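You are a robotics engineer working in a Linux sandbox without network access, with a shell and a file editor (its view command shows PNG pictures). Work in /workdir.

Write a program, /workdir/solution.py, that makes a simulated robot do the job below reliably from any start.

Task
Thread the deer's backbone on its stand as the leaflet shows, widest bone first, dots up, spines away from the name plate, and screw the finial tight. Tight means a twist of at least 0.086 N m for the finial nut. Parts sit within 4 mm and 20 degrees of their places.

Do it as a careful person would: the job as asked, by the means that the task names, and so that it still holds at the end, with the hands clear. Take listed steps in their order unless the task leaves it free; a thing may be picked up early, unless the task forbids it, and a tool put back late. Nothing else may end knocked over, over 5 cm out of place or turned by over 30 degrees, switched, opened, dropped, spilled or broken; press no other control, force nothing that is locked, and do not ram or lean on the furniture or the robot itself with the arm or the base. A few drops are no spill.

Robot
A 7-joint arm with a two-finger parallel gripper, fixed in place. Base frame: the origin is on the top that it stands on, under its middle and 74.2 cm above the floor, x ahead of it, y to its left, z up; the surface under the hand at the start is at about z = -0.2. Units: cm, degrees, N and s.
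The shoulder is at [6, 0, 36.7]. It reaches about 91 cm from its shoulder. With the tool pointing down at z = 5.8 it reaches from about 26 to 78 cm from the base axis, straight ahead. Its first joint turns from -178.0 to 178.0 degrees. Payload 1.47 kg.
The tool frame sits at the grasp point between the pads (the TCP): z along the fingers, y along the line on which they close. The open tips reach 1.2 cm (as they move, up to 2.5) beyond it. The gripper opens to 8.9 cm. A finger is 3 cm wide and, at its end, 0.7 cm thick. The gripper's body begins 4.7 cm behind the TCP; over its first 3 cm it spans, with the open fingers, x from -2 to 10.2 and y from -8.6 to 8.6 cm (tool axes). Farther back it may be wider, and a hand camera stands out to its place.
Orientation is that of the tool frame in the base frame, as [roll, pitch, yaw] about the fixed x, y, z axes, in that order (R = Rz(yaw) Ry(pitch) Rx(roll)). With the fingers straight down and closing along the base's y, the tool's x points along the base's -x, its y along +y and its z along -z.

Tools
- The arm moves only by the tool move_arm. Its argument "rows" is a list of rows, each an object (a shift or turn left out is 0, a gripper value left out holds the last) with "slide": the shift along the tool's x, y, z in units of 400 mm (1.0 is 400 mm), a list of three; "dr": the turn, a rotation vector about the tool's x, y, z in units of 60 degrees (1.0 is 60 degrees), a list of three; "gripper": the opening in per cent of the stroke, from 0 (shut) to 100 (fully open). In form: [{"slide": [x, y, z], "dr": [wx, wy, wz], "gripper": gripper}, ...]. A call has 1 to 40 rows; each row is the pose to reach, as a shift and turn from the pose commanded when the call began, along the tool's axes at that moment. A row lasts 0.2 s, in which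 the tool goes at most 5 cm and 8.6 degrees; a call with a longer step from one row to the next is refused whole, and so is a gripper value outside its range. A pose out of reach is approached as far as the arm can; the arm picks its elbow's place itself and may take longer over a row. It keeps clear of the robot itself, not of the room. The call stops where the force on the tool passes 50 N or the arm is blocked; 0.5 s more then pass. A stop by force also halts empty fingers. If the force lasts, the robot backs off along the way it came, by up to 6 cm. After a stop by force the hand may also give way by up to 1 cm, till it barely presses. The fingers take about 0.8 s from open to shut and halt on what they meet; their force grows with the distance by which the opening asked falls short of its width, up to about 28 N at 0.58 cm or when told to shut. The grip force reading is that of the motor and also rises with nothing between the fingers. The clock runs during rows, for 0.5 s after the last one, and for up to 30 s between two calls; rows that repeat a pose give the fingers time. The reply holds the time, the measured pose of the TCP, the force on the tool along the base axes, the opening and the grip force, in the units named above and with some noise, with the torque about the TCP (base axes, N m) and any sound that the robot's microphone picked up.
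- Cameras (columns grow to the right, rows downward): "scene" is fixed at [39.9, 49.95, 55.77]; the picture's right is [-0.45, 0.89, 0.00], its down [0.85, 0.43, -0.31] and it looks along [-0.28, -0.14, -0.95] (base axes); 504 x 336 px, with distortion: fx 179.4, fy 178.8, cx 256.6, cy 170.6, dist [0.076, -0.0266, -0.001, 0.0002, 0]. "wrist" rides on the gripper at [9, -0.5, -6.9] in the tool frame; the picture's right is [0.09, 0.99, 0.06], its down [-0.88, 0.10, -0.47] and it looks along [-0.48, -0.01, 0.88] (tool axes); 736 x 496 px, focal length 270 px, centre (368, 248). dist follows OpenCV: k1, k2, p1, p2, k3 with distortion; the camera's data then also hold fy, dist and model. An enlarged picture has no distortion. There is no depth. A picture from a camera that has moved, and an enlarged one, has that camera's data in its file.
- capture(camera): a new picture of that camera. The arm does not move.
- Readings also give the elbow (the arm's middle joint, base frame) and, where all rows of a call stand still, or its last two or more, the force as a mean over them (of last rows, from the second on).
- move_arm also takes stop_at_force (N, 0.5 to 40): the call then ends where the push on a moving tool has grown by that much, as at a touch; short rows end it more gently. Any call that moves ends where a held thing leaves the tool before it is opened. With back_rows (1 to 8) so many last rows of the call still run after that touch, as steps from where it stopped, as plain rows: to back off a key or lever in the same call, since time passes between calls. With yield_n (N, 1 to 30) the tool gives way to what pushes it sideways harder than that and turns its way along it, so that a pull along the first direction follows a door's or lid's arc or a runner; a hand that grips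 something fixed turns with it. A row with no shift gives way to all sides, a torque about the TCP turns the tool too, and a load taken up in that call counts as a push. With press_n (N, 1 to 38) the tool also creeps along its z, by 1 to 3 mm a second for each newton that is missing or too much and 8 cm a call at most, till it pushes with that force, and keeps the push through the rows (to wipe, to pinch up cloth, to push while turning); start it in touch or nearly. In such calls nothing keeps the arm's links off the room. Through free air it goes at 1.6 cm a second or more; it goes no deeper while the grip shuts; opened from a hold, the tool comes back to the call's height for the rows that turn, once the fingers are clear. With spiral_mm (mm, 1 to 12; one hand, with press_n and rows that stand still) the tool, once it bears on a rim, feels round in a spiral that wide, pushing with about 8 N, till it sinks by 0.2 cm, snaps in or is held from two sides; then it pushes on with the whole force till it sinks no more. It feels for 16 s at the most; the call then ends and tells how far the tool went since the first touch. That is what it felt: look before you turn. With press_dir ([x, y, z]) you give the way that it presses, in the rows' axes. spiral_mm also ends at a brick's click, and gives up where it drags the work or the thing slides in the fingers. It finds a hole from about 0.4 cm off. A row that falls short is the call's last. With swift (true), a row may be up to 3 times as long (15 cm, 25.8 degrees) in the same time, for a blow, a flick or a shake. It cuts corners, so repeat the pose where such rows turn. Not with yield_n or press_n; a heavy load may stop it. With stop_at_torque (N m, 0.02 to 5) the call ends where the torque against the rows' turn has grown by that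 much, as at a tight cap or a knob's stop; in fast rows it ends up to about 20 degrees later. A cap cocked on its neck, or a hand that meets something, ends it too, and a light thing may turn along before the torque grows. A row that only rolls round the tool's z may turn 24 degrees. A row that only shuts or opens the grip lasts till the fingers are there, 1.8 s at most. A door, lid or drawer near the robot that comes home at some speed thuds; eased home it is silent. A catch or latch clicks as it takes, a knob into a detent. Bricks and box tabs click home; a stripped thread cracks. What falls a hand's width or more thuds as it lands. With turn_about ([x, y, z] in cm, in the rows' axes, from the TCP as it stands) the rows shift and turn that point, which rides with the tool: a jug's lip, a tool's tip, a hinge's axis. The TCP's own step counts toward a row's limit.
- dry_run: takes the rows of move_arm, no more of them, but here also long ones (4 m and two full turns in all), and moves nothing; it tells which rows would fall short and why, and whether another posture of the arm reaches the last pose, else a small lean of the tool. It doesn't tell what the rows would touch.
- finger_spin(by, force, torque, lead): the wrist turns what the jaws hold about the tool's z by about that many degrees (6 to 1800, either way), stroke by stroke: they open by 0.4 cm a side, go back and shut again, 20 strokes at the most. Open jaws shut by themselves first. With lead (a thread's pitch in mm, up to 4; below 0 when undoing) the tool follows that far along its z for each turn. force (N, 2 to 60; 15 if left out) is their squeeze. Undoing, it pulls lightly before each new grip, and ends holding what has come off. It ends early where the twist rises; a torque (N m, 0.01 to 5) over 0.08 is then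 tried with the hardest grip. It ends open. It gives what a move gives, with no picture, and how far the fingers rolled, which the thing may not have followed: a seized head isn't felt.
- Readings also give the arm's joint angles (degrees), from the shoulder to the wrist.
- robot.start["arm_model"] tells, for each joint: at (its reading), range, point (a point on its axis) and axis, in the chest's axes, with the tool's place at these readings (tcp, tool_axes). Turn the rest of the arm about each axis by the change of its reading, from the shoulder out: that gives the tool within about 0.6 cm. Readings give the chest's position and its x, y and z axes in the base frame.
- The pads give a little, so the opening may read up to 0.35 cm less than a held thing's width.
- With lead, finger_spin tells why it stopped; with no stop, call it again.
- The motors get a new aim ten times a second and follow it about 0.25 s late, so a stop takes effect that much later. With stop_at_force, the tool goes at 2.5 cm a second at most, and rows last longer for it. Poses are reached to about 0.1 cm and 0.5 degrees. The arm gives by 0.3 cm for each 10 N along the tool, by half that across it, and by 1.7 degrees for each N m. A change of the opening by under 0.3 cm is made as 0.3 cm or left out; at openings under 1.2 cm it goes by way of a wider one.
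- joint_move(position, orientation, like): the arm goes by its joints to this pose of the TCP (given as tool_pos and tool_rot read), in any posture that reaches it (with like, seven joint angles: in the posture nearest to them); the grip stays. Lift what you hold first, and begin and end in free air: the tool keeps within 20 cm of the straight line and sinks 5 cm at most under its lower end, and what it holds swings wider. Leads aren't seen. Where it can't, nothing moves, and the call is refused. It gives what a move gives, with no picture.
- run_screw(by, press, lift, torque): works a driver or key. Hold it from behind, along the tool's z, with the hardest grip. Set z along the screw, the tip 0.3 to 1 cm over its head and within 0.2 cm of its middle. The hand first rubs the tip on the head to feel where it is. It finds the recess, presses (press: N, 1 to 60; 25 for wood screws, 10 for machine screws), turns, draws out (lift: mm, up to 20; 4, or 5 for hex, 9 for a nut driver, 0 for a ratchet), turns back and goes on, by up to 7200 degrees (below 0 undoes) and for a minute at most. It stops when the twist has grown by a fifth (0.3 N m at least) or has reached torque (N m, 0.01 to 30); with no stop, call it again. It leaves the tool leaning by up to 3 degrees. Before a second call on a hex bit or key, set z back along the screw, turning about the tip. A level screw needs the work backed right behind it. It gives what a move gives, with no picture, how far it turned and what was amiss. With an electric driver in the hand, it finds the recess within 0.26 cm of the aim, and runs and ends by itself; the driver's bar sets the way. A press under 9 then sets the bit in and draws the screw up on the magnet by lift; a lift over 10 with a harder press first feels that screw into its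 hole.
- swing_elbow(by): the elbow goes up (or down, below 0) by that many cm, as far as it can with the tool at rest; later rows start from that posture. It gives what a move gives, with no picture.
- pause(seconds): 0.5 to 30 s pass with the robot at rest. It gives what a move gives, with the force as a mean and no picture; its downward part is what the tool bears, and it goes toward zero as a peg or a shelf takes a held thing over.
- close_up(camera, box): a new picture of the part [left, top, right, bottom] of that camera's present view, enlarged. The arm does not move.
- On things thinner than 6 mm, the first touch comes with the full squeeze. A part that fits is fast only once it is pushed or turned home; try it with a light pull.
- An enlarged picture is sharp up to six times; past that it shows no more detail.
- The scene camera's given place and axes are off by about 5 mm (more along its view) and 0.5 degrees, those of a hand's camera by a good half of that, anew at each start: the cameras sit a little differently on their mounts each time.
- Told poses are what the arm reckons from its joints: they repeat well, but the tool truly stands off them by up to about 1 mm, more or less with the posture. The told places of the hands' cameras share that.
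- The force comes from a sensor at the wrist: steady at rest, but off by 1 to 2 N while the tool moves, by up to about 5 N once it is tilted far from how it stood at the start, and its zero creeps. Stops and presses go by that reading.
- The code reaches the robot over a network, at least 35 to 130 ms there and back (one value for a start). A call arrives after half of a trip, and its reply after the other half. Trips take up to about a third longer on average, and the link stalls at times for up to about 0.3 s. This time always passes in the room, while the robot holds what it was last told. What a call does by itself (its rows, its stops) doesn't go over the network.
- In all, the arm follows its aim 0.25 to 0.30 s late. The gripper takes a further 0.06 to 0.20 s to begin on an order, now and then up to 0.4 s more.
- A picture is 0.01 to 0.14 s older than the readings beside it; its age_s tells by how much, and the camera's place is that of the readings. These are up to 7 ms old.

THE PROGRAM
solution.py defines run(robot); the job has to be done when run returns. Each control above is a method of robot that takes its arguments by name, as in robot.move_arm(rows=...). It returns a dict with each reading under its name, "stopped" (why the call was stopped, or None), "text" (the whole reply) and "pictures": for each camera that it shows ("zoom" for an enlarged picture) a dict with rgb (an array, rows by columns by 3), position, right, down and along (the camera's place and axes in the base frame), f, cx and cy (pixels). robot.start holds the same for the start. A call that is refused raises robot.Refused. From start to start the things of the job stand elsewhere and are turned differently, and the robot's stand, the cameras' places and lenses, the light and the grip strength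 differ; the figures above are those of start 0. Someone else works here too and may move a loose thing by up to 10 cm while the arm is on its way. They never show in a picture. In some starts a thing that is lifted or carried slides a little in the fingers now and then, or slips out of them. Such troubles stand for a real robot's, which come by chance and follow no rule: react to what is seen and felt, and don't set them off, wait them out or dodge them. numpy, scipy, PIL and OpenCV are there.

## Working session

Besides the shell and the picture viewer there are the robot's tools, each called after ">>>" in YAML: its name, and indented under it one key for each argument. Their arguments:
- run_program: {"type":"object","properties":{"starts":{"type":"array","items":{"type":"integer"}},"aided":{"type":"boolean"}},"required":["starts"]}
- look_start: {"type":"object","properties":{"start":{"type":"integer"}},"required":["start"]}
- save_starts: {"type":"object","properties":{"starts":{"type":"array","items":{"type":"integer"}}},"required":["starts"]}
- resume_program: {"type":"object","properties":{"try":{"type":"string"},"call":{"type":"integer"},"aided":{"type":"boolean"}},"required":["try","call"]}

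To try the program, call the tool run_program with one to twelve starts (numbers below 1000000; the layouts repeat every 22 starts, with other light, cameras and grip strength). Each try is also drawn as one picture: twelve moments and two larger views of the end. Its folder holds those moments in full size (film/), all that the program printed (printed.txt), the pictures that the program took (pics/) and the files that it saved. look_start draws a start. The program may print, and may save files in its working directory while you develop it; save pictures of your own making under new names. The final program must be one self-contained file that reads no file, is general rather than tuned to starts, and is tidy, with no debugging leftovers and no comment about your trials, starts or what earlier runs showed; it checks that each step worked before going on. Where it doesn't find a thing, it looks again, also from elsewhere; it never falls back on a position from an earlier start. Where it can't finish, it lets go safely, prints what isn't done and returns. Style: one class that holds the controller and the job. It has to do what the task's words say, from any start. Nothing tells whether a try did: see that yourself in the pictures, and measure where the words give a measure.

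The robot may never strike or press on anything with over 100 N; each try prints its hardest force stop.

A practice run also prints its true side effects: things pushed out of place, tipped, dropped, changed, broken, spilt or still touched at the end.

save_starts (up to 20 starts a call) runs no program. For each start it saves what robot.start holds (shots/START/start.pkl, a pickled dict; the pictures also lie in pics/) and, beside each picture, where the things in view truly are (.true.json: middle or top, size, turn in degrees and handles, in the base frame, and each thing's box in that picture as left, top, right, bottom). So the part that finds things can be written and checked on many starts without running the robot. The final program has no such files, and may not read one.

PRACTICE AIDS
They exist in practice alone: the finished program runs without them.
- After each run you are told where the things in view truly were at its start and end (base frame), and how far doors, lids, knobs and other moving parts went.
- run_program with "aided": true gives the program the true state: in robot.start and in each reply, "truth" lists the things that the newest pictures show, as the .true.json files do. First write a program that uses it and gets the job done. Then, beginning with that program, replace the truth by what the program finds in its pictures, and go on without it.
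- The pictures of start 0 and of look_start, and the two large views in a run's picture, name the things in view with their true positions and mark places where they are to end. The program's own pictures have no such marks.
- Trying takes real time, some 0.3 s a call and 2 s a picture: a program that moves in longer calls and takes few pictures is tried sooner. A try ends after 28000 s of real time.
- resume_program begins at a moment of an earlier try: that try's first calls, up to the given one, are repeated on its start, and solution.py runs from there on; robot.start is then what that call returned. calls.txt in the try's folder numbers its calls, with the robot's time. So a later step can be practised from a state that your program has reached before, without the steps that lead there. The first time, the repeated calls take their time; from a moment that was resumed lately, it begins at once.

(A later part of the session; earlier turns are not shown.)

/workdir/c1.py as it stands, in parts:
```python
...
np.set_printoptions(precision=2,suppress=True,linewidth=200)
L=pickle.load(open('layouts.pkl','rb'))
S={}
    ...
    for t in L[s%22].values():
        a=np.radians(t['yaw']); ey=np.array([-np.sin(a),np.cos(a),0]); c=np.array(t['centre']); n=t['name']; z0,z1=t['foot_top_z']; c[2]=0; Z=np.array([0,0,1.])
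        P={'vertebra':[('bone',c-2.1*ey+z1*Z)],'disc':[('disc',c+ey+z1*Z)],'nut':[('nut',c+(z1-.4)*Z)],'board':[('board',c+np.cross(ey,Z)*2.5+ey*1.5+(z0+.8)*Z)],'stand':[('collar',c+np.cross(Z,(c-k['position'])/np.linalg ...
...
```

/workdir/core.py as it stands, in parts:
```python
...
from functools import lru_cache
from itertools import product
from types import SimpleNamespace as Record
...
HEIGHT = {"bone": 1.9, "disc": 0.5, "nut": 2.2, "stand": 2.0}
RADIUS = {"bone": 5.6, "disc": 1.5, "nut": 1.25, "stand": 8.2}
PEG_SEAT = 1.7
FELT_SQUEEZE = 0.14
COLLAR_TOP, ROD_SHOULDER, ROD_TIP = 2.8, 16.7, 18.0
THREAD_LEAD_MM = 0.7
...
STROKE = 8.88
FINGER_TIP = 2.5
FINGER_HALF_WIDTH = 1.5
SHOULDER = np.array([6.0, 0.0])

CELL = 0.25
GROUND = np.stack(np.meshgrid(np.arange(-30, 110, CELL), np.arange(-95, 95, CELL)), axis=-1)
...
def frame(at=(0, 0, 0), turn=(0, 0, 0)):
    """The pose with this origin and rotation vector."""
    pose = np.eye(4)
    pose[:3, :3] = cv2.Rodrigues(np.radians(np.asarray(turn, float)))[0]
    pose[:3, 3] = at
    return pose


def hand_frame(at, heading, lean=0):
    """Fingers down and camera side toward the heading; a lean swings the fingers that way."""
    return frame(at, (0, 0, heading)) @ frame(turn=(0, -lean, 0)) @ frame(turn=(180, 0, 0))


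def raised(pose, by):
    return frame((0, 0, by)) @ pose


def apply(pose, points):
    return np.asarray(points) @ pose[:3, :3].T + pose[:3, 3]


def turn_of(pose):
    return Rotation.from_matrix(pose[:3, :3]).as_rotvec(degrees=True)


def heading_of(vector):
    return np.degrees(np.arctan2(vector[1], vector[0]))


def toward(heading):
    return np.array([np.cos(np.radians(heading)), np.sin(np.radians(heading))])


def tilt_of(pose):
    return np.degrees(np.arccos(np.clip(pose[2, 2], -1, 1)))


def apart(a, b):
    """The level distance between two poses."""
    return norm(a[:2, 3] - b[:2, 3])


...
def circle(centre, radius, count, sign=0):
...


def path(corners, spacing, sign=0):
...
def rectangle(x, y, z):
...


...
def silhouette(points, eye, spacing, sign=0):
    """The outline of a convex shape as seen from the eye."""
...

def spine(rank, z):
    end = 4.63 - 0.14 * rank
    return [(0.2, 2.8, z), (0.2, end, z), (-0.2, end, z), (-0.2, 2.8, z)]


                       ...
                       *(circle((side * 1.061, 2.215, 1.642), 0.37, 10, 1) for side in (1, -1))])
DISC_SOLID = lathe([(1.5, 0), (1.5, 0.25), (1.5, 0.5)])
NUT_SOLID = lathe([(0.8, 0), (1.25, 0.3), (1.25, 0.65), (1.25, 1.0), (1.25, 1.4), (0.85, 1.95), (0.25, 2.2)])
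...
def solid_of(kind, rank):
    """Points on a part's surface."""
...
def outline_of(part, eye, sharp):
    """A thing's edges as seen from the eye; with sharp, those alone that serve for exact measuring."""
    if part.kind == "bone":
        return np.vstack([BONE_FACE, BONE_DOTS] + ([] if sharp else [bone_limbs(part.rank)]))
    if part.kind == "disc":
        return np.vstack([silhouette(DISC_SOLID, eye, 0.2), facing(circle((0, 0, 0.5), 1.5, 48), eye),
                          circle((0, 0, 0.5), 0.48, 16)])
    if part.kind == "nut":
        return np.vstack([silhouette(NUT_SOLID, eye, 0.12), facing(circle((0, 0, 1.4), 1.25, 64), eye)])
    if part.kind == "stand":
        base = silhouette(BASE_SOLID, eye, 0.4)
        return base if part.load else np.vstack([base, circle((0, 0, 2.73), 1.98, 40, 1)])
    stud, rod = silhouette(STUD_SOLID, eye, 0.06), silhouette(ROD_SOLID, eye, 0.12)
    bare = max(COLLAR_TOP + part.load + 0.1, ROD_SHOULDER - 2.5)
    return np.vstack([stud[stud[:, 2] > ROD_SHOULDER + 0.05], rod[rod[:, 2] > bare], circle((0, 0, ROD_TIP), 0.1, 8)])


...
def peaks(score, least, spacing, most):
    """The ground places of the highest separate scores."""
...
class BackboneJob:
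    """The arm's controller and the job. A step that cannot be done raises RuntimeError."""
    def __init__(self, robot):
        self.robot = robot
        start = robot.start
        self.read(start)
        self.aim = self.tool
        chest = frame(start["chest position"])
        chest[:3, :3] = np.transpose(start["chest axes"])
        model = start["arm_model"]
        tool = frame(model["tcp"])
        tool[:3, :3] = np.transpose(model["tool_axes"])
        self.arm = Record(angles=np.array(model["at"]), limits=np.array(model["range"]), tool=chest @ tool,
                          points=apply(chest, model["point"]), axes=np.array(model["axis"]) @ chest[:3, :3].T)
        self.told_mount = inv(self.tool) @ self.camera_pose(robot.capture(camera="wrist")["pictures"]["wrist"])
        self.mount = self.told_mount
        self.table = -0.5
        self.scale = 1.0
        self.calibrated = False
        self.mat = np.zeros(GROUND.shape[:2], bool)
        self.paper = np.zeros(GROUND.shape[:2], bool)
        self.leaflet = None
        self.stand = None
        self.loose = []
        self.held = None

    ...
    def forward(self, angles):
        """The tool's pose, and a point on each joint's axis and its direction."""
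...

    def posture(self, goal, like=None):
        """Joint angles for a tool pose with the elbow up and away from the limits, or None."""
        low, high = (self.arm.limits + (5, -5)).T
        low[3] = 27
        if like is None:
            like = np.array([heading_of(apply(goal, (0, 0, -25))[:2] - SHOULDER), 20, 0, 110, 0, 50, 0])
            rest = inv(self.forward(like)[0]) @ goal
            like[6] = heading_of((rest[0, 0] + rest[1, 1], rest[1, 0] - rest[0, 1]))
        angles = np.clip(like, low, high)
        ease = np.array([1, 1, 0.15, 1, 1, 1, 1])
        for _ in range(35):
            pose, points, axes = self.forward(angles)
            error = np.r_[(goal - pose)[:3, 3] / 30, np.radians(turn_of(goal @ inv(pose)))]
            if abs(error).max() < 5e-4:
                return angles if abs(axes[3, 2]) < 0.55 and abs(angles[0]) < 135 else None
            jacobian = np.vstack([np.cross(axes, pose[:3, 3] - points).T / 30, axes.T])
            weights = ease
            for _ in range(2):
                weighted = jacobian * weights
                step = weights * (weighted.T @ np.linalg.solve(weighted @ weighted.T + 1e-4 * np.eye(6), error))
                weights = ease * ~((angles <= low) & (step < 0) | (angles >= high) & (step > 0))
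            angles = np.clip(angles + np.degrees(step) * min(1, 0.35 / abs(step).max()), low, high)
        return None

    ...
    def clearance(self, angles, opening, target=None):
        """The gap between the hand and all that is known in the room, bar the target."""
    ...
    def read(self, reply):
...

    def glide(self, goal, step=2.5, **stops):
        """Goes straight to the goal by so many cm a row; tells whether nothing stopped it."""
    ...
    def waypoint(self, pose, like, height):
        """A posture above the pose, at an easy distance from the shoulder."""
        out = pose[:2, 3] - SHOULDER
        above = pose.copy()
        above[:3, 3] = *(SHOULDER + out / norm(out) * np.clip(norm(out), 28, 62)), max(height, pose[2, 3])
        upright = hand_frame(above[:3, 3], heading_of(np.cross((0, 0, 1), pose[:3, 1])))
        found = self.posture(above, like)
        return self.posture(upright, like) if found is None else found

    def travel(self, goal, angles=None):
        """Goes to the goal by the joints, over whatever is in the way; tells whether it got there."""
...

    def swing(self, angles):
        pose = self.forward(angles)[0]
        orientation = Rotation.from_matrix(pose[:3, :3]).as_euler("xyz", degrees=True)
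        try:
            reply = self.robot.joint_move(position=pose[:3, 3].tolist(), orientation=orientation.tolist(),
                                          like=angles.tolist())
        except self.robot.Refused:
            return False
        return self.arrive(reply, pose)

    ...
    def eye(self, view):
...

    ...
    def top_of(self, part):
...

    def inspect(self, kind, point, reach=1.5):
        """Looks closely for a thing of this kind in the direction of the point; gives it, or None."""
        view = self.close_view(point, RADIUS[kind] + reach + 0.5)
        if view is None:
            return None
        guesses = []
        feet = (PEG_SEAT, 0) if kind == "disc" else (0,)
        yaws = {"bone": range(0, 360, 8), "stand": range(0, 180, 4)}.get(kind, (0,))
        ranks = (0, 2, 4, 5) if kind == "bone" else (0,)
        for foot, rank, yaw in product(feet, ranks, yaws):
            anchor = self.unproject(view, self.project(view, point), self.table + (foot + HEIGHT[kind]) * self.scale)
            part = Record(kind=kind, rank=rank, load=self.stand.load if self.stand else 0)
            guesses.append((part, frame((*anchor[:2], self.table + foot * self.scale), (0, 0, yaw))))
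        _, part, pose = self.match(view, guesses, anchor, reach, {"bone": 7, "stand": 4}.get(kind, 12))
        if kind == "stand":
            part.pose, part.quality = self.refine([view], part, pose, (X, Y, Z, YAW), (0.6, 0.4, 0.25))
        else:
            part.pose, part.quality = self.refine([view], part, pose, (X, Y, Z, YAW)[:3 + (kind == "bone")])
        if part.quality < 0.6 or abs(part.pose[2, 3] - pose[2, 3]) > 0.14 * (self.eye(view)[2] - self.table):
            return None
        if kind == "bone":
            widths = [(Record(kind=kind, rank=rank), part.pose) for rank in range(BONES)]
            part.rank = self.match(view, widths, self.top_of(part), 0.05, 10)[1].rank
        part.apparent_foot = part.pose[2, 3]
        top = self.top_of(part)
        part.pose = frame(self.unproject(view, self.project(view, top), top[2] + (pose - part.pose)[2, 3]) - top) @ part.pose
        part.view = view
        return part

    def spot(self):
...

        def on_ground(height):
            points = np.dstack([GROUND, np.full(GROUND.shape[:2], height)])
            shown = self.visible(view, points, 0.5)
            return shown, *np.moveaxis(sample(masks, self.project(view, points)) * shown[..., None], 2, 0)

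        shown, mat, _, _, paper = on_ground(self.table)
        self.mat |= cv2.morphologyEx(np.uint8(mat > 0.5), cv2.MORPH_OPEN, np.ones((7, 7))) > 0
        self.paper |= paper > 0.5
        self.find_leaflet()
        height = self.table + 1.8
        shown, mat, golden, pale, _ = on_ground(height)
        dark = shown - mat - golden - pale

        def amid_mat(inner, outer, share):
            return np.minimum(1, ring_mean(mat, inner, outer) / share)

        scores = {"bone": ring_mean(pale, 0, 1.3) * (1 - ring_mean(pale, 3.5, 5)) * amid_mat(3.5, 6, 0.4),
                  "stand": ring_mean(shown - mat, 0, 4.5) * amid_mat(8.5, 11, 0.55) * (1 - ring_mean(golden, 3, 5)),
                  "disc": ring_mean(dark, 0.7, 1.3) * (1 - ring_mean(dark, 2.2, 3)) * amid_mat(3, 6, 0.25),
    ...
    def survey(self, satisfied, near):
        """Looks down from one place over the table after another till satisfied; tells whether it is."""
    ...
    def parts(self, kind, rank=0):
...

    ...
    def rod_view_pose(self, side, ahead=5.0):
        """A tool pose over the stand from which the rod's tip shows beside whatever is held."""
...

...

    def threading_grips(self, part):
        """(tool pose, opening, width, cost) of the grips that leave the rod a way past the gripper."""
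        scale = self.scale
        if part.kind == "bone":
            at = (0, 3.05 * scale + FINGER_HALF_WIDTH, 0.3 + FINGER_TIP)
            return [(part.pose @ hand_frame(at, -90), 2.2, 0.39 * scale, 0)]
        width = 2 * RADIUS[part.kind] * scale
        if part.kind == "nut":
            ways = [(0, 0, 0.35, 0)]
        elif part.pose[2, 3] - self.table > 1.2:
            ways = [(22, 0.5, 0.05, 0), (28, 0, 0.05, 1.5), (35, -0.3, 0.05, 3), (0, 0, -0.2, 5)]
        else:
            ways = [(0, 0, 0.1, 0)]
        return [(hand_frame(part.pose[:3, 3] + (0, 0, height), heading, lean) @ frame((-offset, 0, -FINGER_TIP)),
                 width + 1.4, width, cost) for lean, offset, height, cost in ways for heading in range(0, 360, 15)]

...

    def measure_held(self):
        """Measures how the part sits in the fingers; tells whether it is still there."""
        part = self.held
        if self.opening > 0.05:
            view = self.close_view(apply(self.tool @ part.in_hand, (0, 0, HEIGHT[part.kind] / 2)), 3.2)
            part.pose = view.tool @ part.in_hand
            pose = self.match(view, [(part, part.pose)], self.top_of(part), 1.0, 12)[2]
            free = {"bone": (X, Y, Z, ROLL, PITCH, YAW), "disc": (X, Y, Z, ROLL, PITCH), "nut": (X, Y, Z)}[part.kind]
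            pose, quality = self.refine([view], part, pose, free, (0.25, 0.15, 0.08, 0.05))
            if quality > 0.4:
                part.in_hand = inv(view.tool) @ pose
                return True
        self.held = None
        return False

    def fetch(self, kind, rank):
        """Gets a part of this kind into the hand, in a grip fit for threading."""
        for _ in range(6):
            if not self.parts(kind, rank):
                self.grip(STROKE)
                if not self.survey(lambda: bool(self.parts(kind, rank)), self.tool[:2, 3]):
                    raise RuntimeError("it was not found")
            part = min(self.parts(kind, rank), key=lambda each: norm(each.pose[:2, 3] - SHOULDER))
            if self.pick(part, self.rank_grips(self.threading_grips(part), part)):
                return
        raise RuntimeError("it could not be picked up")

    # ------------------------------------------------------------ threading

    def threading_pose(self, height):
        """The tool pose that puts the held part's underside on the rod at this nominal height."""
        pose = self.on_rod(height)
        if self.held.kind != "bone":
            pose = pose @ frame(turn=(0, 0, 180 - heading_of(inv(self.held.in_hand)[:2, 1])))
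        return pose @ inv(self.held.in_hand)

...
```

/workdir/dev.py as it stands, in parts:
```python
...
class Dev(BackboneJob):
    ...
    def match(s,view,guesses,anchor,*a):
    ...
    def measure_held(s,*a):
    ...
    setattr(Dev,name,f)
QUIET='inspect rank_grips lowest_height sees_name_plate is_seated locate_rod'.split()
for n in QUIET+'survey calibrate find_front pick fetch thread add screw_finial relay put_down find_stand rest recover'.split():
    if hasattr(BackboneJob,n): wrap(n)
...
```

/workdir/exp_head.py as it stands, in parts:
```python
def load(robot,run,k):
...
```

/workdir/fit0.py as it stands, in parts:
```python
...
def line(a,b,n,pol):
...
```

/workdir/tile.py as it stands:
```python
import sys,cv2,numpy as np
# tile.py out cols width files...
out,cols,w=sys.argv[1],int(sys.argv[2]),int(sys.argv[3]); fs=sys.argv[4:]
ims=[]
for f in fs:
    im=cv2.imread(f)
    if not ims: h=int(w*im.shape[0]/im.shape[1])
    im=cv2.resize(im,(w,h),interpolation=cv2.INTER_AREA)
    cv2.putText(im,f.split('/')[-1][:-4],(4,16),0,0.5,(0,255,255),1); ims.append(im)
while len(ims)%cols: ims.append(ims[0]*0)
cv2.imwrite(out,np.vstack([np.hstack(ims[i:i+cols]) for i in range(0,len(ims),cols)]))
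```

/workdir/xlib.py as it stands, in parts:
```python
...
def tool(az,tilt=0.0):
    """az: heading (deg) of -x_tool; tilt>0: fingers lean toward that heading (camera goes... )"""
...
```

>>> resume_program:
  try: "010_start14"
  call: 75
  aided: true

```text
start 14: the program ran to its end; ended at 218 s after 116 calls; force stops 0; side effects: none; picture: runs/012_start14/film.png
truly, at the start (base frame, cm): red-dotted vertebra middle [73.4, 18.0, 0.5], turned 64.0 degrees; felt disc middle [36.9, -15.8, 1.4], turned -139.0 degrees; orange-dotted vertebra middle [16.9, -19.7, 0.5], turned -55.0 degrees; felt disc middle [33.3, -18.9, 1.4], turned -139.0 degrees; yellow-dotted vertebra middle [35.5, 14.5, 0.5], turned 89.0 degrees; felt disc middle [29.7, -22.1, 1.4], turned -139.0 degrees; green-dotted vertebra middle [60.6, 36.2, 0.5], turned 16.0 degrees; felt disc middle [26.0, -25.3, 1.4], turned -139.0 degrees; blue-dotted vertebra middle [49.1, 20.8, 0.5], turned -138.0 degrees; felt disc middle [22.4, -28.5, 1.4], turned -139.0 degrees; purple-dotted vertebra middle [61.1, 10.4, 0.5], turned 111.0 degrees; finial nut middle [37.3, -4.8, 0.6], turned 47.0 degrees; backbone stand middle [43.6, 3.1, 8.0], turned -143.0 degrees
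truly, at the end (base frame, cm): red-dotted vertebra middle [44.4, 2.0, 3.3], turned -142.0 degrees; felt disc middle [35.1, -14.4, 1.4], turned -127.0 degrees; orange-dotted vertebra middle [16.9, -19.7, 0.5], turned -55.0 degrees; felt disc middle [32.3, -18.3, 1.4], turned -134.0 degrees; yellow-dotted vertebra middle [35.5, 14.5, 0.5], turned 89.0 degrees; felt disc middle [29.5, -22.3, 1.4], turned -147.0 degrees; green-dotted vertebra middle [60.6, 36.2, 0.5], turned 16.0 degrees; felt disc middle [26.6, -26.1, 1.4], turned -126.0 degrees; blue-dotted vertebra middle [49.1, 20.8, 0.5], turned -138.0 degrees; felt disc middle [23.6, -30.0, 1.4], turned -121.0 degrees; purple-dotted vertebra middle [61.1, 10.4, 0.5], turned 111.0 degrees; disc board middle [29.5, -22.2, 0.8], turned -127.0 degrees; backbone leaflet middle [57.5, -19.3, 12.3], turned -147.0 degrees; backbone stand middle [43.6, 3.1, 8.0], turned -143.0 degrees
2.7889895211591247
True
63.5 0.27 [(2.56, 1.6), (2.56, 1.6)] [36.9, -15.8, 1.7] [-139.0] [[29.7, -22.1, 0.8]] 6s
63.5 0.35 [(2.56, 3.4), (2.48, 0.7)] [37.0, -15.8, 1.8] [-139.0] [[29.7, -22.1, 0.8]] 5s
63.5 0.5 [(2.56, 8.1), (2.56, 7.8)] [36.9, -15.8, 1.7] [-138.0] [[29.7, -22.1, 0.8]] 5s
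True
108.5 0.27 [(2.56, 0.2), (2.56, 0.0)] [33.4, -18.9, 1.7] [-139.0] [[29.7, -22.1, 0.8]] 5s
108.5 0.35 [(2.56, 2.6), (2.56, 2.5)] [33.4, -18.9, 1.7] [-139.0] [[29.7, -22.1, 0.8]] 5s
108.5 0.5 [(2.56, 8.7), (2.41, 4.0)] [33.4, -19.0, 1.9] [-138.0] [[29.7, -22.1, 0.8]] 8s
True
86 0.27 [(2.52, 0.1), (2.52, 0.1)] [29.7, -22.1, 2.0] [-137.0] [[29.7, -22.1, 0.8]] 5s
86 0.5 [(2.3, 0.3), (2.3, 0.4)] [29.7, -22.1, 2.1] [-141.0] [[29.6, -22.2, 0.8]] 16s
86 2.7 [(2.27, 28.2), (2.27, 27.9)] [29.7, -22.2, 2.0] [-141.0] [[29.6, -22.1, 1.2]] 8s
True
76 0.1 [(2.74, 0.0), (2.74, 0.0)] [26.7, -26.0, 1.4] [-128.0] [[29.6, -22.2, 0.8]] 3s
76 0.2 [(2.63, 0.1), (2.63, 0.0)] [26.7, -26.0, 1.4] [-127.0] [[29.6, -22.2, 0.8]] 4s
76 0.35 [(2.52, 1.7), (2.52, 1.2)] [26.6, -26.0, 1.8] [-127.0] [[29.6, -22.1, 0.8]] 6s
True
-4 0.1 [(2.74, 0.7), (2.74, 0.8)] [23.6, -29.9, 1.7] [-126.0] [[29.6, -22.1, 0.8]] 5s
-4 0.2 [(2.63, 1.1), (2.63, 0.2)] [23.7, -30.0, 1.8] [-126.0] [[29.5, -22.1, 0.8]] 6s
-4 0.35 [(2.45, 0.7), (2.45, 0.8)] [23.7, -29.9, 1.9] [-124.0] [[29.5, -22.2, 0.8]] 5s
```

```bash
cd /workdir && python3 tile.py v/a.png 3 500 runs/012_start14/e*.jpg
```

```text
(no output)
```

View /workdir/v/a.png

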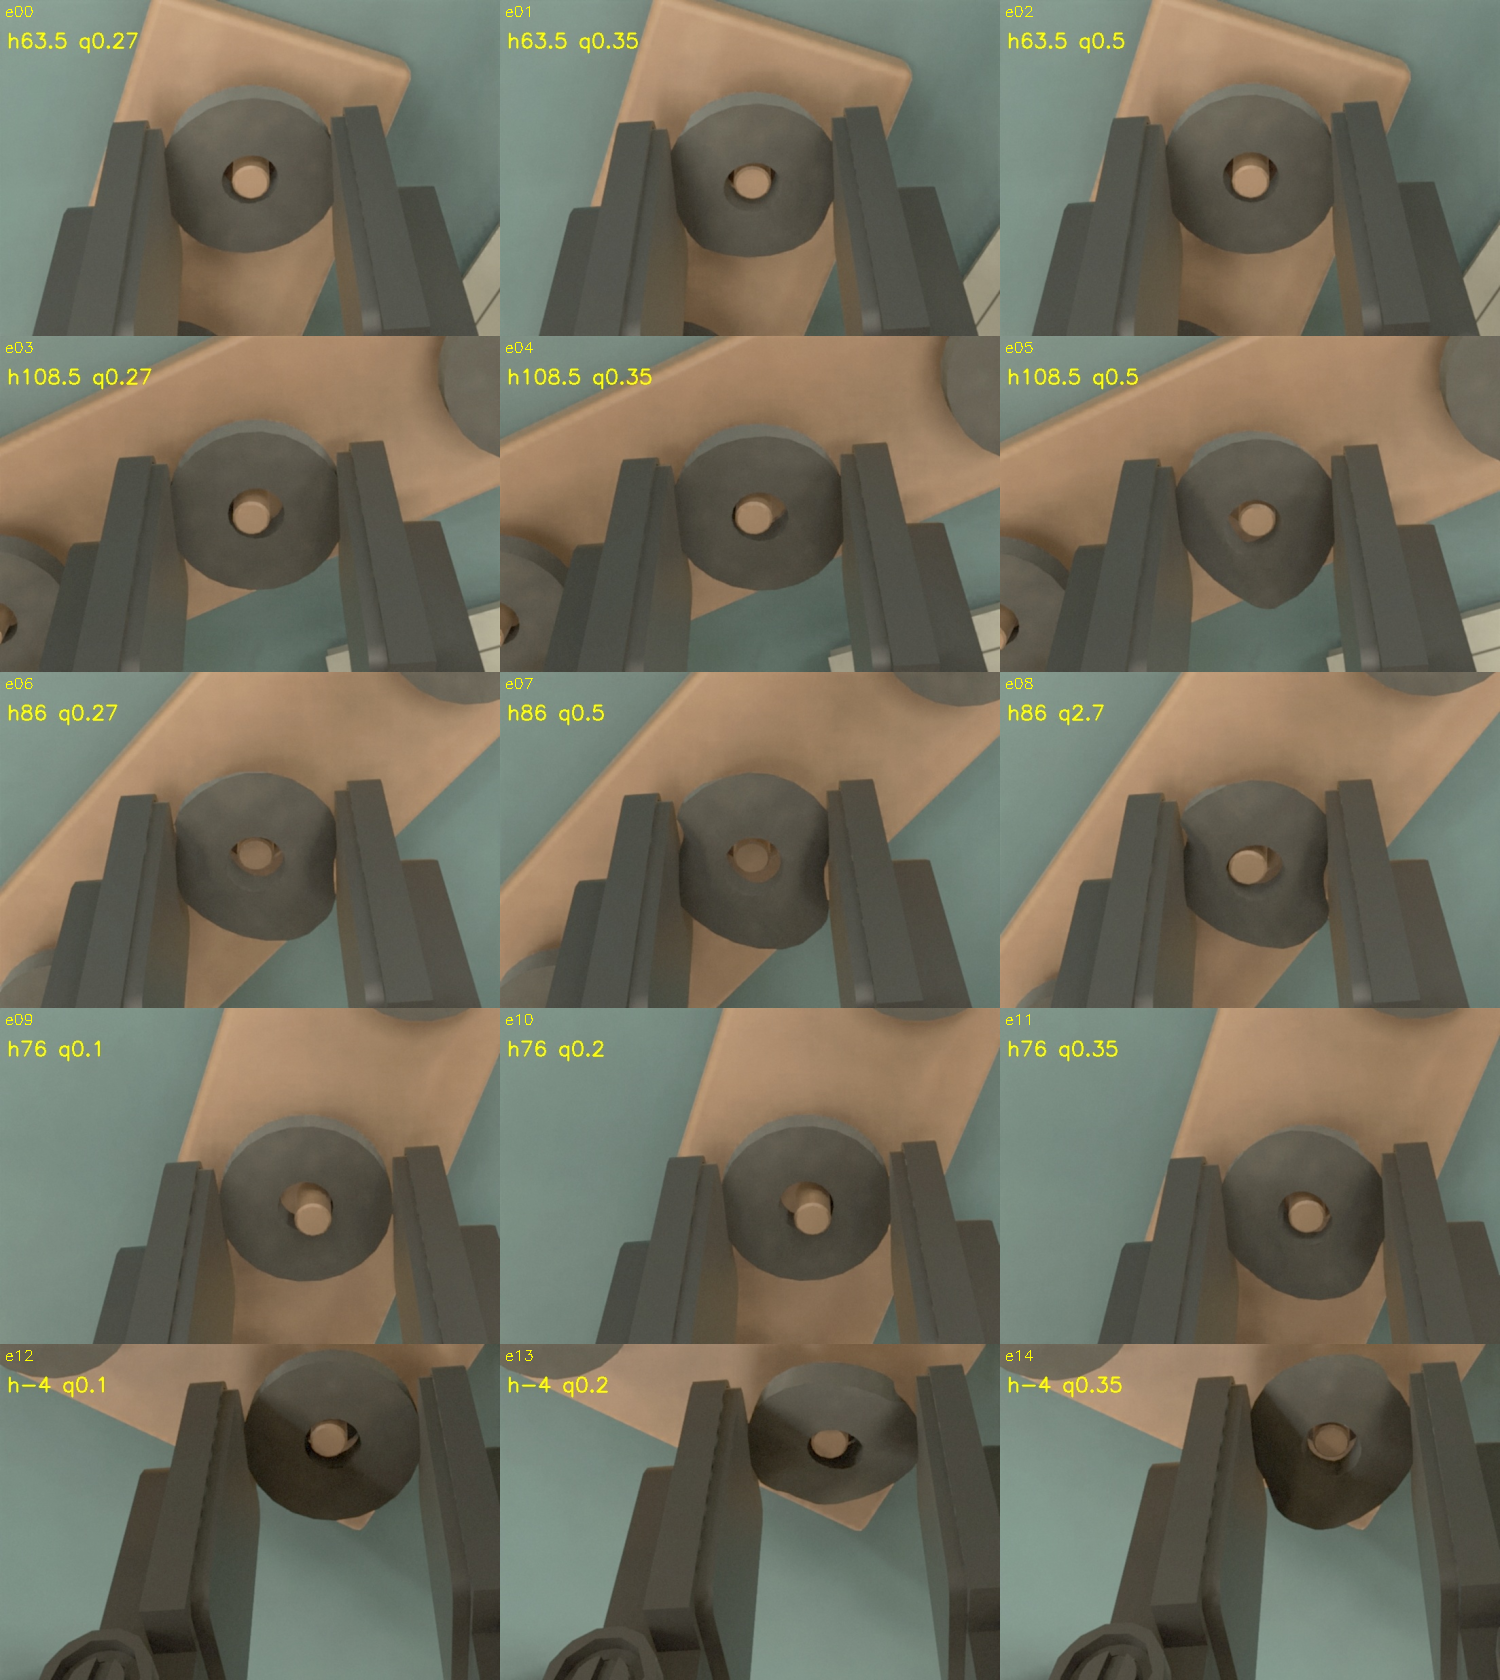

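```bash
cd /workdir
cat > offline.py <<'EOF'
import pickle, numpy as np, importlib, core
from core import *
np.set_printoptions(precision=1,suppress=True,linewidth=200)
L=pickle.load(open('layouts.pkl','rb'))
NAMES='red orange yellow green blue purple'.split()
class Fake:
    class Refused(Exception): pass
    def __init__(s,k): s.start=pickle.load(open(f'shots/{k}/start.pkl','rb'))
    def capture(s,camera): return s.start
def world(k):
    j=BackboneJob(Fake(k)); v=L[k]; v=list(v.values()) if isinstance(v,dict) else v
    st=[t for t in v if 'stand' in t['name']][0]; j.table=st['foot_top_z'][0]; j.scale=st['size'][2]/18
    j.stand=Record(kind='stand',rank=0,load=0,pose=frame((*st['centre'][:2],j.table),(0,0,st['yaw'])))
    for t in v:
        n=t['name']; c=np.array(t['centre'][:2])
        if 'leaflet' in n: j.leaf=t; j.leaflet=frame((*(c-toward(t['yaw']+90)*t['size'][1]/2),j.table),(0,0,t['yaw']))
        if 'board' in n: j.board=t
        if 'vertebra' in n:
            r=NAMES.index(n.split('-')[0]); p=Record(kind='bone',rank=r,pose=frame((*(c-toward(t['yaw']+90)*(1.4-.05*r)*j.scale),j.table),(0,0,t['yaw'])))
        elif 'felt' in n: p=Record(kind='disc',rank=0,pose=frame((*c,j.table+1.7*j.scale),(0,0,t['yaw'])))
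        elif 'nut' in n: p=Record(kind='nut',rank=0,pose=frame((*c,j.table)))
        else: continue
        if not any(apart(p.pose,q.pose)<2 for q in j.loose): j.loose.append(p)
    return j
if __name__=='__main__':
    for k in range(22):
        j=world(k); o=j.stand.pose[:2,3]-SHOULDER
        j.held=Record(kind='bone',rank=0,in_hand=inv(hand_frame((0,3.05*j.scale+1.5,2.8),-90)))
        qs=[j.posture(p) for p in (j.rod_view_pose(4.5),j.rod_view_pose(-4.5),j.threading_pose(18.5),j.threading_pose(4))]
        print(k,'r %.0f swivel %.0f'%(norm(o),(heading_of(-j.stand.pose[:2,1])-heading_of(o)+180)%360-180),*[None if q is None else (q[[1,2,6]].round().astype(int).tolist(),round(j.clearance(q,1,j.stand))) for q in qs])
    print(j.arm.limits)
EOF
python3 offline.py
```

```text
0 r 46 swivel 116 ([15, 0, -119], 19) ([1, 0, -124], 16) ([12, 0, -121], 17) ([31, 0, -121], 6)
1 r 41 swivel -117 ([-6, 0, 126], 13) ([8, 0, 120], 18) ([5, 0, 122], 14) ([27, 0, 122], 6)
2 r 51 swivel 154 ([24, 0, -152], 25) ([18, 0, -161], 22) ([23, 0, -156], 23) ([40, 0, -156], 8)
3 r 43 swivel -80 ([-11, 0, 87], 12) ([5, 0, 87], 17) ([2, 0, 86], 14) ([25, 0, 86], 4)
4 r 42 swivel -159 ([3, 0, 166], 16) ([8, 0, 156], 18) ([8, 0, 161], 16) ([28, 0, 161], 8)
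5 r 40 swivel -129 ([-6, 0, 139], 13) ([6, 0, 130], 17) ([4, 0, 134], 14) ([26, 0, 134], 5)
6 r 50 swivel 130 ([23, 0, -131], 19) ([12, 0, -138], 17) ([20, 0, -134], 17) ([37, 0, -134], 9)
7 r 28 swivel -115 ([-34, 0, 129], 6) ([-16, 0, 119], 10) ([-19, 0, 123], 7) ([13, 0, 123], 6)
8 r 44 swivel -74 ([-9, 0, 79], 12) ([7, 0, 81], 17) ([4, 0, 80], 14) ([26, 0, 80], 8)
9 r 53 swivel 118 ([28, 0, -120], 20) ([14, 0, -125], 20) ([24, 0, -122], 19) ([40, 0, -122], 9)
10 r 43 swivel -124 ([-3, 0, 133], 15) ([10, 0, 126], 19) ([7, 0, 128], 16) ([27, 0, 128], 5)
11 r 39 swivel -109 ([-13, 0, 119], 12) ([2, 0, 114], 16) ([-1, 0, 115], 13) ([22, 0, 115], 6)
12 r 27 swivel -121 ([-35, 0, 135], 6) ([-18, 0, 124], 10) ([-21, 0, 128], 7) ([12, 0, 128], 6)
13 r 43 swivel -110 ([-5, 0, 119], 13) ([9, 0, 114], 18) ([7, 0, 115], 15) ([27, 0, 115], 7)
14 r 38 swivel 122 ([2, 0, -125], 15) ([-11, 0, -133], 11) ([0, 0, -128], 12) ([22, 0, -128], 6)
15 r 41 swivel -113 ([-8, 0, 122], 13) ([7, 0, 116], 18) ([4, 0, 118], 14) ([26, 0, 118], 6)
16 r 56 swivel 129 ([34, 0, -130], 21) ([21, 0, -136], 19) ([29, 0, -133], 19) ([45, 0, -133], 7)
17 r 40 swivel 135 ([6, 0, -136], 17) ([-4, 0, -144], 14) ([5, 0, -139], 14) ([25, 0, -139], 9)
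18 r 40 swivel -112 ([-10, 0, 122], 12) ([5, 0, 116], 17) ([2, 0, 118], 13) ([24, 0, 118], 5)
19 r 39 swivel -126 ([-8, 0, 136], 12) ([4, 0, 128], 16) ([3, 0, 131], 13) ([25, 0, 131], 7)
20 r 36 swivel 169 ([-3, 0, -164], 15) ([-9, -48, -170], 14) None ([23, 0, -170], 6)
21 r 36 swivel -156 ([-9, 0, 165], 12) ([-3, 0, 153], 14) ([-2, 0, 158], 12) ([22, 0, 158], 8)
[[-175.  175.]
 [-116.  118.]
 [-175.  175.]
 [  -3.  181.]
 [-175.  175.]
 [ -95.  178.]
 [-175.  175.]]
```

```bash
cd /workdir && cp core.py keep/core_v1.py && python3 - <<'EOF'
s=open('core.py').read()
def sub(old,new,cnt=1):
    global s
    assert s.count(old)>=1,old
    s=s.replace(old,new,cnt)
def between(a,b,new):
    global s
    i=s.index(a); k=s.index(b,i); s=s[:i]+new+s[k:]

sub('FELT_SQUEEZE = 0.14\n','FELT_SQUEEZE = 0.07\n')
sub('''def raised(pose, by):''','''def corner_frame(at, heading, lean, behind):
    """The hand frame that has the fingers' lowest corners so far behind this point."""
    corner = np.subtract(at, (*behind * toward(heading), 0))
    return hand_frame(corner, heading, lean) @ frame((FINGER_HALF_WIDTH, 0, -FINGER_TIP))


def finger_span(lean, rise):
    """From where to where a leaning finger reaches ahead of its lowest corner, so far above that."""
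    cos, sin = toward(lean + 1e-6)
    return -rise * sin / cos, np.minimum(rise * cos / sin, (2 * FINGER_HALF_WIDTH - rise * sin) / cos)


def raised(pose, by):''')
sub('''def spine(rank, z):
    end = 4.63 - 0.14 * rank
    return [(0.2, 2.8, z), (0.2, end, z), (-0.2, end, z), (-0.2, 2.8, z)]
''','''def spine_end(rank):
    return 4.63 - 0.14 * rank


def spine(rank, z):
    return [(0.2, 2.8, z), (0.2, spine_end(rank), z), (-0.2, spine_end(rank), z), (-0.2, 2.8, z)]
''')
sub('''DISC_SOLID =''','''BOARD_SIDES = np.vstack([path([(-6, side, 0.75 - PEG_SEAT), (6, side, 0.75 - PEG_SEAT)], 0.2) for side in (2.5, -2.5)])
DISC_SOLID =''')
sub('''    if part.kind == "nut":
        return np.vstack([silhouette(NUT''','''    if part.kind == "board":
        return BOARD_SIDES
    if part.kind == "nut":
        return np.vstack([silhouette(NUT''')
sub('''        self.paper = np.zeros''','''        self.bare = np.zeros(GROUND.shape[:2], bool)
        self.paper = np.zeros''')
sub('''        self.paper |= paper > 0.5
''','''        self.paper |= paper > 0.5
        below = shown & (norm(GROUND - self.eye(view)[:2], axis=2) < 1.2 * self.eye(view)[2])
        self.bare[below] = mat[below] > 0.5
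''')
between('    def posture(self','        angles = np.clip(like, low, high)','''    def posture(self, goal):
        """Joint angles for a tool pose, with the elbow out to a side if the wrist would reach its limit, or None."""
        out = heading_of(apply(goal, (0, 0, -25))[:2] - SHOULDER)
        for swivel in (0, 60, -60):
            like = np.array([out + swivel, 20, -swivel, 110, 0, 50, 0])
            rest = inv(self.forward(like)[0]) @ goal
            like[6] = heading_of((rest[0, 0] + rest[1, 1], rest[1, 0] - rest[0, 1]))
            angles = self.posture_like(goal, like)
            if angles is not None or not swivel and abs(like[6]) < 150:
                break
        return angles

    def posture_like(self, goal, like):
        """Joint angles for a tool pose that are near these, with the elbow up and away from the limits, or None."""
        low, high = (self.arm.limits + (5, -5)).T
        low[3] = 27
''')
sub('''        found = self.posture(above, like)
        return self.posture(upright, like) if''','''        found = self.posture_like(above, like)
        return self.posture_like(upright, like) if''')
sub('''    def swing(self, angles):
        pose = self.forward(angles)[0]
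''','''    def swing(self, angles):
        """Turns the joints evenly to these angles, in parts that keep the tool near a straight line."""
        pose, halfway = self.forward(angles)[0], (self.angles + angles) / 2
        middle = self.forward(halfway)[0][:3, 3]
        if norm(middle - (pose + self.tool)[:3, 3] / 2) > 14 or middle[2] < min(pose[2, 3], self.tool[2, 3]) - 3:
            return self.swing(halfway) and self.swing(angles)
''')
sub('''        part.apparent_foot = part.pose[2, 3]
''','''        part.on_peg = pose[2, 3] > self.table + 1
        if part.on_peg:
            turns = [(Record(kind="board"), part.pose @ frame(turn=(0, 0, yaw))) for yaw in range(0, 180, 2)]
            part.pose[:3, :3] = self.match(view, turns, self.top_of(part), 0.3, 12)[2][:3, :3]
        part.apparent_foot = part.pose[2, 3]
''')

between('    def threading_grips(self','    def measure_held(self','''    def grips_on(self, part, leans):
        """The ways to take a part, each with the tool's place in the part's frame; the plainest comes first."""
        scale, grips = self.scale, []

        def offer(place, width, spare, cost=0):
            grips.append(Record(place=place, width=width, opening=min(width + spare, STROKE), cost=cost + lean / 12))

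        def centred(y, heading, floor, rise):
            return corner_frame((0, y, floor), heading, lean, np.mean(finger_span(lean, rise - floor)))

        for lean in leans:
            if part.kind == "bone":
                heights = np.linspace(0.6, 1.8, 9)
                arch, end = np.where(heights < 1.4, 3.05, 2.75) * scale, spine_end(part.rank) * scale
                back, front = finger_span(lean, heights * scale - 0.3)
                offer(corner_frame((0, 0, 0.3), -90, lean, max(arch + front)), 0.39 * scale, 1.8)
                offer(corner_frame((0, 0, 0.3), 90, lean, -max(arch - back)), 0.39 * scale, 4, 0.5)
                for heading in (0, 180):
                    offer(centred((end - 1.65 * scale) / 2, heading, 0.2, 1.2), end + 1.65 * scale, 1.2, 1)
            elif part.kind == "nut":
                for heading in range(0, 360, 15):
                    offer(centred(0, heading, 0.2 if lean else 0.35, 0.9), 2.5 * scale, 1.4)
            else:
                floor = -0.3 - 0.01 * lean if part.on_peg else 0.04
                for heading in np.arange(22.5, 360, 45):
                    offer(centred(0, heading, floor, 0.25), 3 * scale, 0.9)
        return grips

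    def reachable(self, part, choices):
        """Those (part's pose, grip) pairs that the arm can reach from above, the easiest first."""
        ways = []
        for pose, grip in choices:
            if ways and grip.cost > min(way.cost for way in ways) + 1:
                continue
            goal = pose @ grip.place
            low = self.posture(goal)
            high = None if low is None else self.posture_like(raised(goal, 5), low)
            if high is not None:
                gap = min(self.clearance(angles, grip.opening, part) for angles in (low, high))
                strain = abs(high - self.angles).max() / 200 + max(0, abs(low[6]) - 150) / 15 + max(0, 45 - low[3]) / 15
                if gap > 0.8:
                    ways.append(Record(pose=pose, grip=grip, above=high, cost=grip.cost + strain + 2 * max(0, 2.5 - gap)))
        return sorted(ways, key=lambda way: way.cost)

    def approach(self, ways):
        """Travels to just above the first of the ways that there is a route to; gives that way, or None."""
        for way in islice(ways, 4):
            if not self.held:
                self.grip(way.grip.opening)
            if self.travel(raised(way.pose @ way.grip.place, 5), way.above):
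                return way
        return None

    def pick(self, part, ways):
        """Takes the part in one of these ways after a last look; gives the grip if the part is held."""
        way = self.approach(ways)
        if way is None:
            return None
        self.loose = [each for each in self.loose if each is not part]
        self.read(self.robot.pause(seconds=0.5))
        seen = self.inspect(part.kind, self.top_of(part))
        if seen is None:
            return None
        symmetry = {"bone": 360, "disc": 45 if seen.on_peg else 1, "nut": 1}[part.kind]
        turns = round(turn_of(inv(seen.pose) @ part.pose)[2] / symmetry)
        seen.pose = seen.pose @ frame(turn=(0, 0, turns * symmetry))
        change = inv(part.pose) @ seen.pose
        if seen.rank == part.rank and norm(turn_of(change)) < 10 and norm(change[:3, 3]) < 1 and self.lift(seen, way.grip):
            return way.grip
        self.loose.append(seen)
        return None

    def closings(self, part, grip):
        """The openings to try in turn. Felt crumples, and clamps its peg, unless it is only just pinched."""
        if part.kind != "disc":
            return [0]
        firm = grip.width * np.cos(np.radians(22.5)) - FELT_SQUEEZE
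        return firm + FELT_SQUEEZE * np.array((0, -1) if part.on_peg else (2.5, 1.2, 0, -1))

    def lift(self, part, grip):
        """Grips the part from just above it and raises it; tells whether it came along."""
        goal = part.pose @ grip.place
        for closing in self.closings(part, grip):
            if not (self.glide(raised(goal, 2.5)) and self.glide(goal, 0.4, stop_at_force=5)):
                if self.tool[2, 3] > goal[2, 3] + 0.2:
                    break
            self.grip(closing)
            if -0.6 < self.opening - grip.width < 0.3:
                part.in_hand = inv(self.tool) @ part.pose
                self.held = part
                self.glide(raised(goal, 1.4), 0.25)
                self.glide(raised(goal, 5), 1.2)
                if self.measure_held():
                    return True
            self.grip(grip.opening)
        self.glide(raised(goal, 5))
        return False

    def set_down(self, grip):
        """Puts the held part on a bare patch of mat, turned so that it is easy to take for threading."""
        part = self.held
        room = cv2.distanceTransform(np.uint8(self.bare), cv2.DIST_L2, 5) * CELL
        detour = abs(norm(GROUND - SHOULDER, axis=2) - 48) / 6 + norm(GROUND - self.tool[:2, 3], axis=2) / 25
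        plain = self.grips_on(part, (0,))[0]
        for place in peaks(np.float32(20 + np.minimum(room, 10) - detour) * (room > RADIUS[part.kind] + 1.5), 0, 6, 6):
            poses = [frame((*place, self.table), (0, 0, yaw)) for yaw in range(0, 360, 20)]
            ways = self.reachable(part, product(poses, [grip]))
            way = self.approach(way for way in ways if self.reachable(part, [(way.pose, plain)]))
            if way:
                goal = way.pose @ grip.place
                self.glide(raised(goal, 2))
                self.glide(goal, 0.25, stop_at_force=3)
                self.grip(grip.opening)
                self.held, part.pose = None, way.pose
                self.loose.append(part)
                self.glide(raised(goal, 5))
            if way or not self.measure_held():
                return
        raise RuntimeError("there is no room to change the grip")

''')
sub('from itertools import product','from itertools import islice, product')
sub('''            part.pose = view.tool @ part.in_hand
            pose = self.match(view, [(part, part.pose)], self.top_of(part), 1.0, 12)[2]
''','''            pose = view.tool @ part.in_hand
            pose = self.match(view, [(part, pose)], apply(pose, (0, 0, HEIGHT[part.kind])), 1.0, 12)[2]
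''')
between('    def fetch(self','    # ------------------------------------------------------------ threading','''    def fetch(self, kind, rank):
        """Gets a part of this kind into the hand in a grip fit for threading, by way of another grip if need be."""
        for attempt in range(10):
            if not self.parts(kind, rank):
                self.grip(STROKE)
                if not self.survey(lambda: bool(self.parts(kind, rank)), self.tool[:2, 3]):
                    raise RuntimeError("it was not found")
            part = min(self.parts(kind, rank), key=lambda each: abs(norm(each.pose[:2, 3] - SHOULDER) - 48))
            fit = {"bone": self.grips_on(part, (0,))[:1], "nut": self.grips_on(part, (0,)), "disc": self.grips_on(part, LEANS)}
            ways = self.reachable(part, product([part.pose], fit[kind]))
            if ways and (attempt % 4 < 3 or kind == "disc"):
                if self.pick(part, ways[attempt // 3 % len(ways):]):
                    return
            else:
                grip = self.pick(part, self.reachable(part, product([part.pose], self.grips_on(part, LEANS)[1:])))
                if grip:
                    self.set_down(grip)
        raise RuntimeError("it could not be picked up")

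''')
sub('SHOULDER = np.array([6.0, 0.0])\n','SHOULDER = np.array([6.0, 0.0])\nLEANS = (0, 10, 18, 26, 34, 42)\n')
open('core.py','w').write(s)
d=open('dev.py').read()
d=d.replace("inspect rank_grips","inspect reachable").replace("relay put_down","set_down lift")
open('dev.py','w').write(d)
EOF
cat > t1.py <<'EOF'
from offline import *
import time
for k in range(22):
    j=world(k); out=[]; t=time.time()
    for p in j.loose:
        p.on_peg=p.kind=='disc'
        fit={"bone": j.grips_on(p, (0,))[:1], "nut": j.grips_on(p, (0,)), "disc": j.grips_on(p, (0,))}[p.kind]
        w=j.reachable(p,product([p.pose],fit))
        if w and w[0].cost<3: continue
        c=w and round(w[0].cost,1)
        g=j.grips_on(p,LEANS)[1:]; w=j.reachable(p,product([p.pose],g))
        out.append(f"{p.kind}{p.rank} r{norm(p.pose[:2,3]-SHOULDER):.0f} [{c or ''}] "+(f"L{180-tilt_of(w[0].grip.place):.0f} h{heading_of(w[0].grip.place[:2,0]):.0f} c{w[0].cost:.1f}" if w else 'NONE'))
    print(k,'%.0fs'%(time.time()-t),' | '.join(out))
EOF
python3 t1.py; python3 offline.py | sed -n 21p
```

```text
0 1s bone1 r22 [] L26 h-90 c3.9 | bone2 r33 [] L0 h180 c3.7 | bone3 r70 [] L10 h90 c1.7 | bone4 r79 [] L26 h180 c4.1
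1 2s bone1 r51 [] NONE | bone2 r24 [] L0 h90 c1.3 | bone4 r15 [] NONE | disc0 r73 [] L10 h23 c1.7 | nut0 r77 [] L18 h-15 c2.1
2 1s bone2 r78 [] L18 h180 c3.2 | bone4 r82 [] L42 h180 c6.2
3 0s bone1 r15 [] L34 h180 c7.6 | bone4 r43 [] NONE
4 0s bone4 r18 [] NONE
5 2s bone4 r20 [] L26 h90 c3.7 | disc0 r74 [] L10 h23 c1.6 | nut0 r81 [] L34 h-30 c3.3
6 1s bone1 r74 [] L10 h180 c2.4 | bone3 r22 [] L10 h90 c3.0 | nut0 r17 [3.9] L26 h-150 c3.4
7 0s bone1 r36 [] L26 h90 c7.7
8 1s disc0 r75 [] L10 h23 c1.9 | bone4 r55 [] L0 h90 c6.1 | disc0 r80 [] L26 h22 c2.9
9 1s bone4 r80 [] L26 h0 c4.2 | bone5 r27 [] L0 h0 c1.2
10 1s bone4 r15 [] L34 h0 c6.0 | disc0 r76 [] L18 h22 c2.1
11 1s bone0 r21 [3.5] L18 h90 c3.0 | bone2 r76 [] L10 h-90 c1.7 | nut0 r75 [] L10 h-45 c1.5
12 0s bone2 r14 [] L26 h-90 c4.6 | bone5 r15 [] L18 h-90 c2.4
13 2s bone2 r13 [] L34 h-90 c5.8 | disc0 r72 [] L10 h23 c1.8 | disc0 r76 [] L18 h22 c2.9 | disc0 r79 [] L26 h22 c2.8
14 0s bone1 r23 [] L10 h-90 c3.4
15 1s bone1 r23 [] L18 h90 c2.3 | disc0 r73 [] L10 h23 c1.7 | nut0 r34 [3.3] L0 h135 c3.3
16 1s bone0 r69 [] L0 h0 c1.3 | bone2 r73 [] L10 h180 c2.8 | bone4 r80 [] NONE
17 0s bone1 r21 [3.3] L18 h90 c3.1
18 0s bone4 r19 [] L26 h90 c4.5
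19 1s bone1 r20 [] L26 h0 c5.8 | disc0 r74 [] L10 h23 c1.9 | bone4 r34 [] L0 h180 c4.6 | disc0 r78 [] L18 h22 c2.4
20 0s bone0 r74 [] L10 h0 c2.5 | bone1 r24 [4.5] L0 h180 c2.1 | bone5 r38 [5.9] L10 h180 c3.4
21 1s bone1 r25 [4.4] L0 h180 c3.5 | disc0 r75 [] L10 h23 c1.8 | bone5 r20 [3.4] L10 h0 c4.4
20 r 36 swivel 169 ([-3, 0, -164], 15) ([-9, -48, -170], 14) ([-2, -60, -168], 13) ([23, 0, -170], 6)
```

```bash
cd /workdir && cat > draw.py <<'EOF'
from offline import *
import sys
def draw(k,S=5):
    j=world(k); im=np.full((130*S,115*S,3),255,np.uint8)
    def px(p): p=np.atleast_2d(p); return np.int32(np.c_[(p[:,0]+18)*S,(65-p[:,1])*S])
    cv2.fillPoly(im,[px(np.array([(-14,-13.2),(13.2,-13.2),(13.2,21.6),(-14,21.6)]))],(120,120,120))
    cv2.circle(im,tuple(px(SHOULDER)[0].tolist()),72*S,(200,200,200))
    cv2.fillPoly(im,[px(apply(j.leaflet,[(-21,0,0),(21,0,0),(21,21,0),(-21,21,0)]))],(180,230,230)); cv2.polylines(im,[px(apply(j.leaflet,[(-21,0,0),(21,0,0)]))],0,(0,0,255),2)
    cv2.fillPoly(im,[px(apply(frame(j.board['centre'],(0,0,j.board['yaw'])),rectangle(12.5,2.5,0)*j.scale))],(120,160,220)) if hasattr(j,'board') else 0
    cv2.fillPoly(im,[px(apply(j.stand.pose,rectangle(6.5,5,0)*j.scale))],(60,60,60)); cv2.polylines(im,[px(apply(j.stand.pose,[(-4,-5,0),(4,-5,0)]))],0,(0,200,255),2)
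    for p in j.loose:
        for q in px(apply(p.pose,solid_of(p.kind,p.rank)*j.scale)): im[np.clip(q[1],0,130*S-1),np.clip(q[0],0,115*S-1)]=(0,0,0) if p.kind!='nut' else (0,150,255)
        if p.kind=='bone': cv2.putText(im,str(p.rank),tuple((px(p.pose[:3,3])[0]+(12,-12)).tolist()),0,.6,(255,0,0),2)
    cv2.putText(im,f'L{k}',(5,25),0,1,(0,0,255),2); im[:,-1]=0; im[-1]=0
    return im
ks=list(map(int,sys.argv[1:])); ims=[draw(k) for k in ks]
while len(ims)%3: ims.append(ims[0]*0)
cv2.imwrite('v/a.png',np.vstack([np.hstack(ims[i:i+3]) for i in range(0,len(ims),3)]))
EOF
python3 draw.py 1 3 4 7 8 16
```

```text
Traceback (most recent call last):
  File "/workdir/draw.py", line 16, in <module>
    ks=list(map(int,sys.argv[1:])); ims=[draw(k) for k in ks]
                                         ~~~~^^^
  File "/workdir/draw.py", line 8, in draw
    cv2.fillPoly(im,[px(apply(j.leaflet,[(-21,0,0),(21,0,0),(21,21,0),(-21,21,0)]))],(180,230,230)); cv2.polylines(im,[px(apply(j.leaflet,[(-21,0,0),(21,0,0)]))],0,(0,0,255),2)
                        ~~~~~^^^^^^^^^^^^^^^^^^^^^^^^^^^^^^^^^^^^^^^^^^^^^^^^^^^^^
  File "/workdir/core.py", line 72, in apply
    return np.asarray(points) @ pose[:3, :3].T + pose[:3, 3]
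                                ~~~~^^^^^^^^
TypeError: 'NoneType' object is not subscriptable
```

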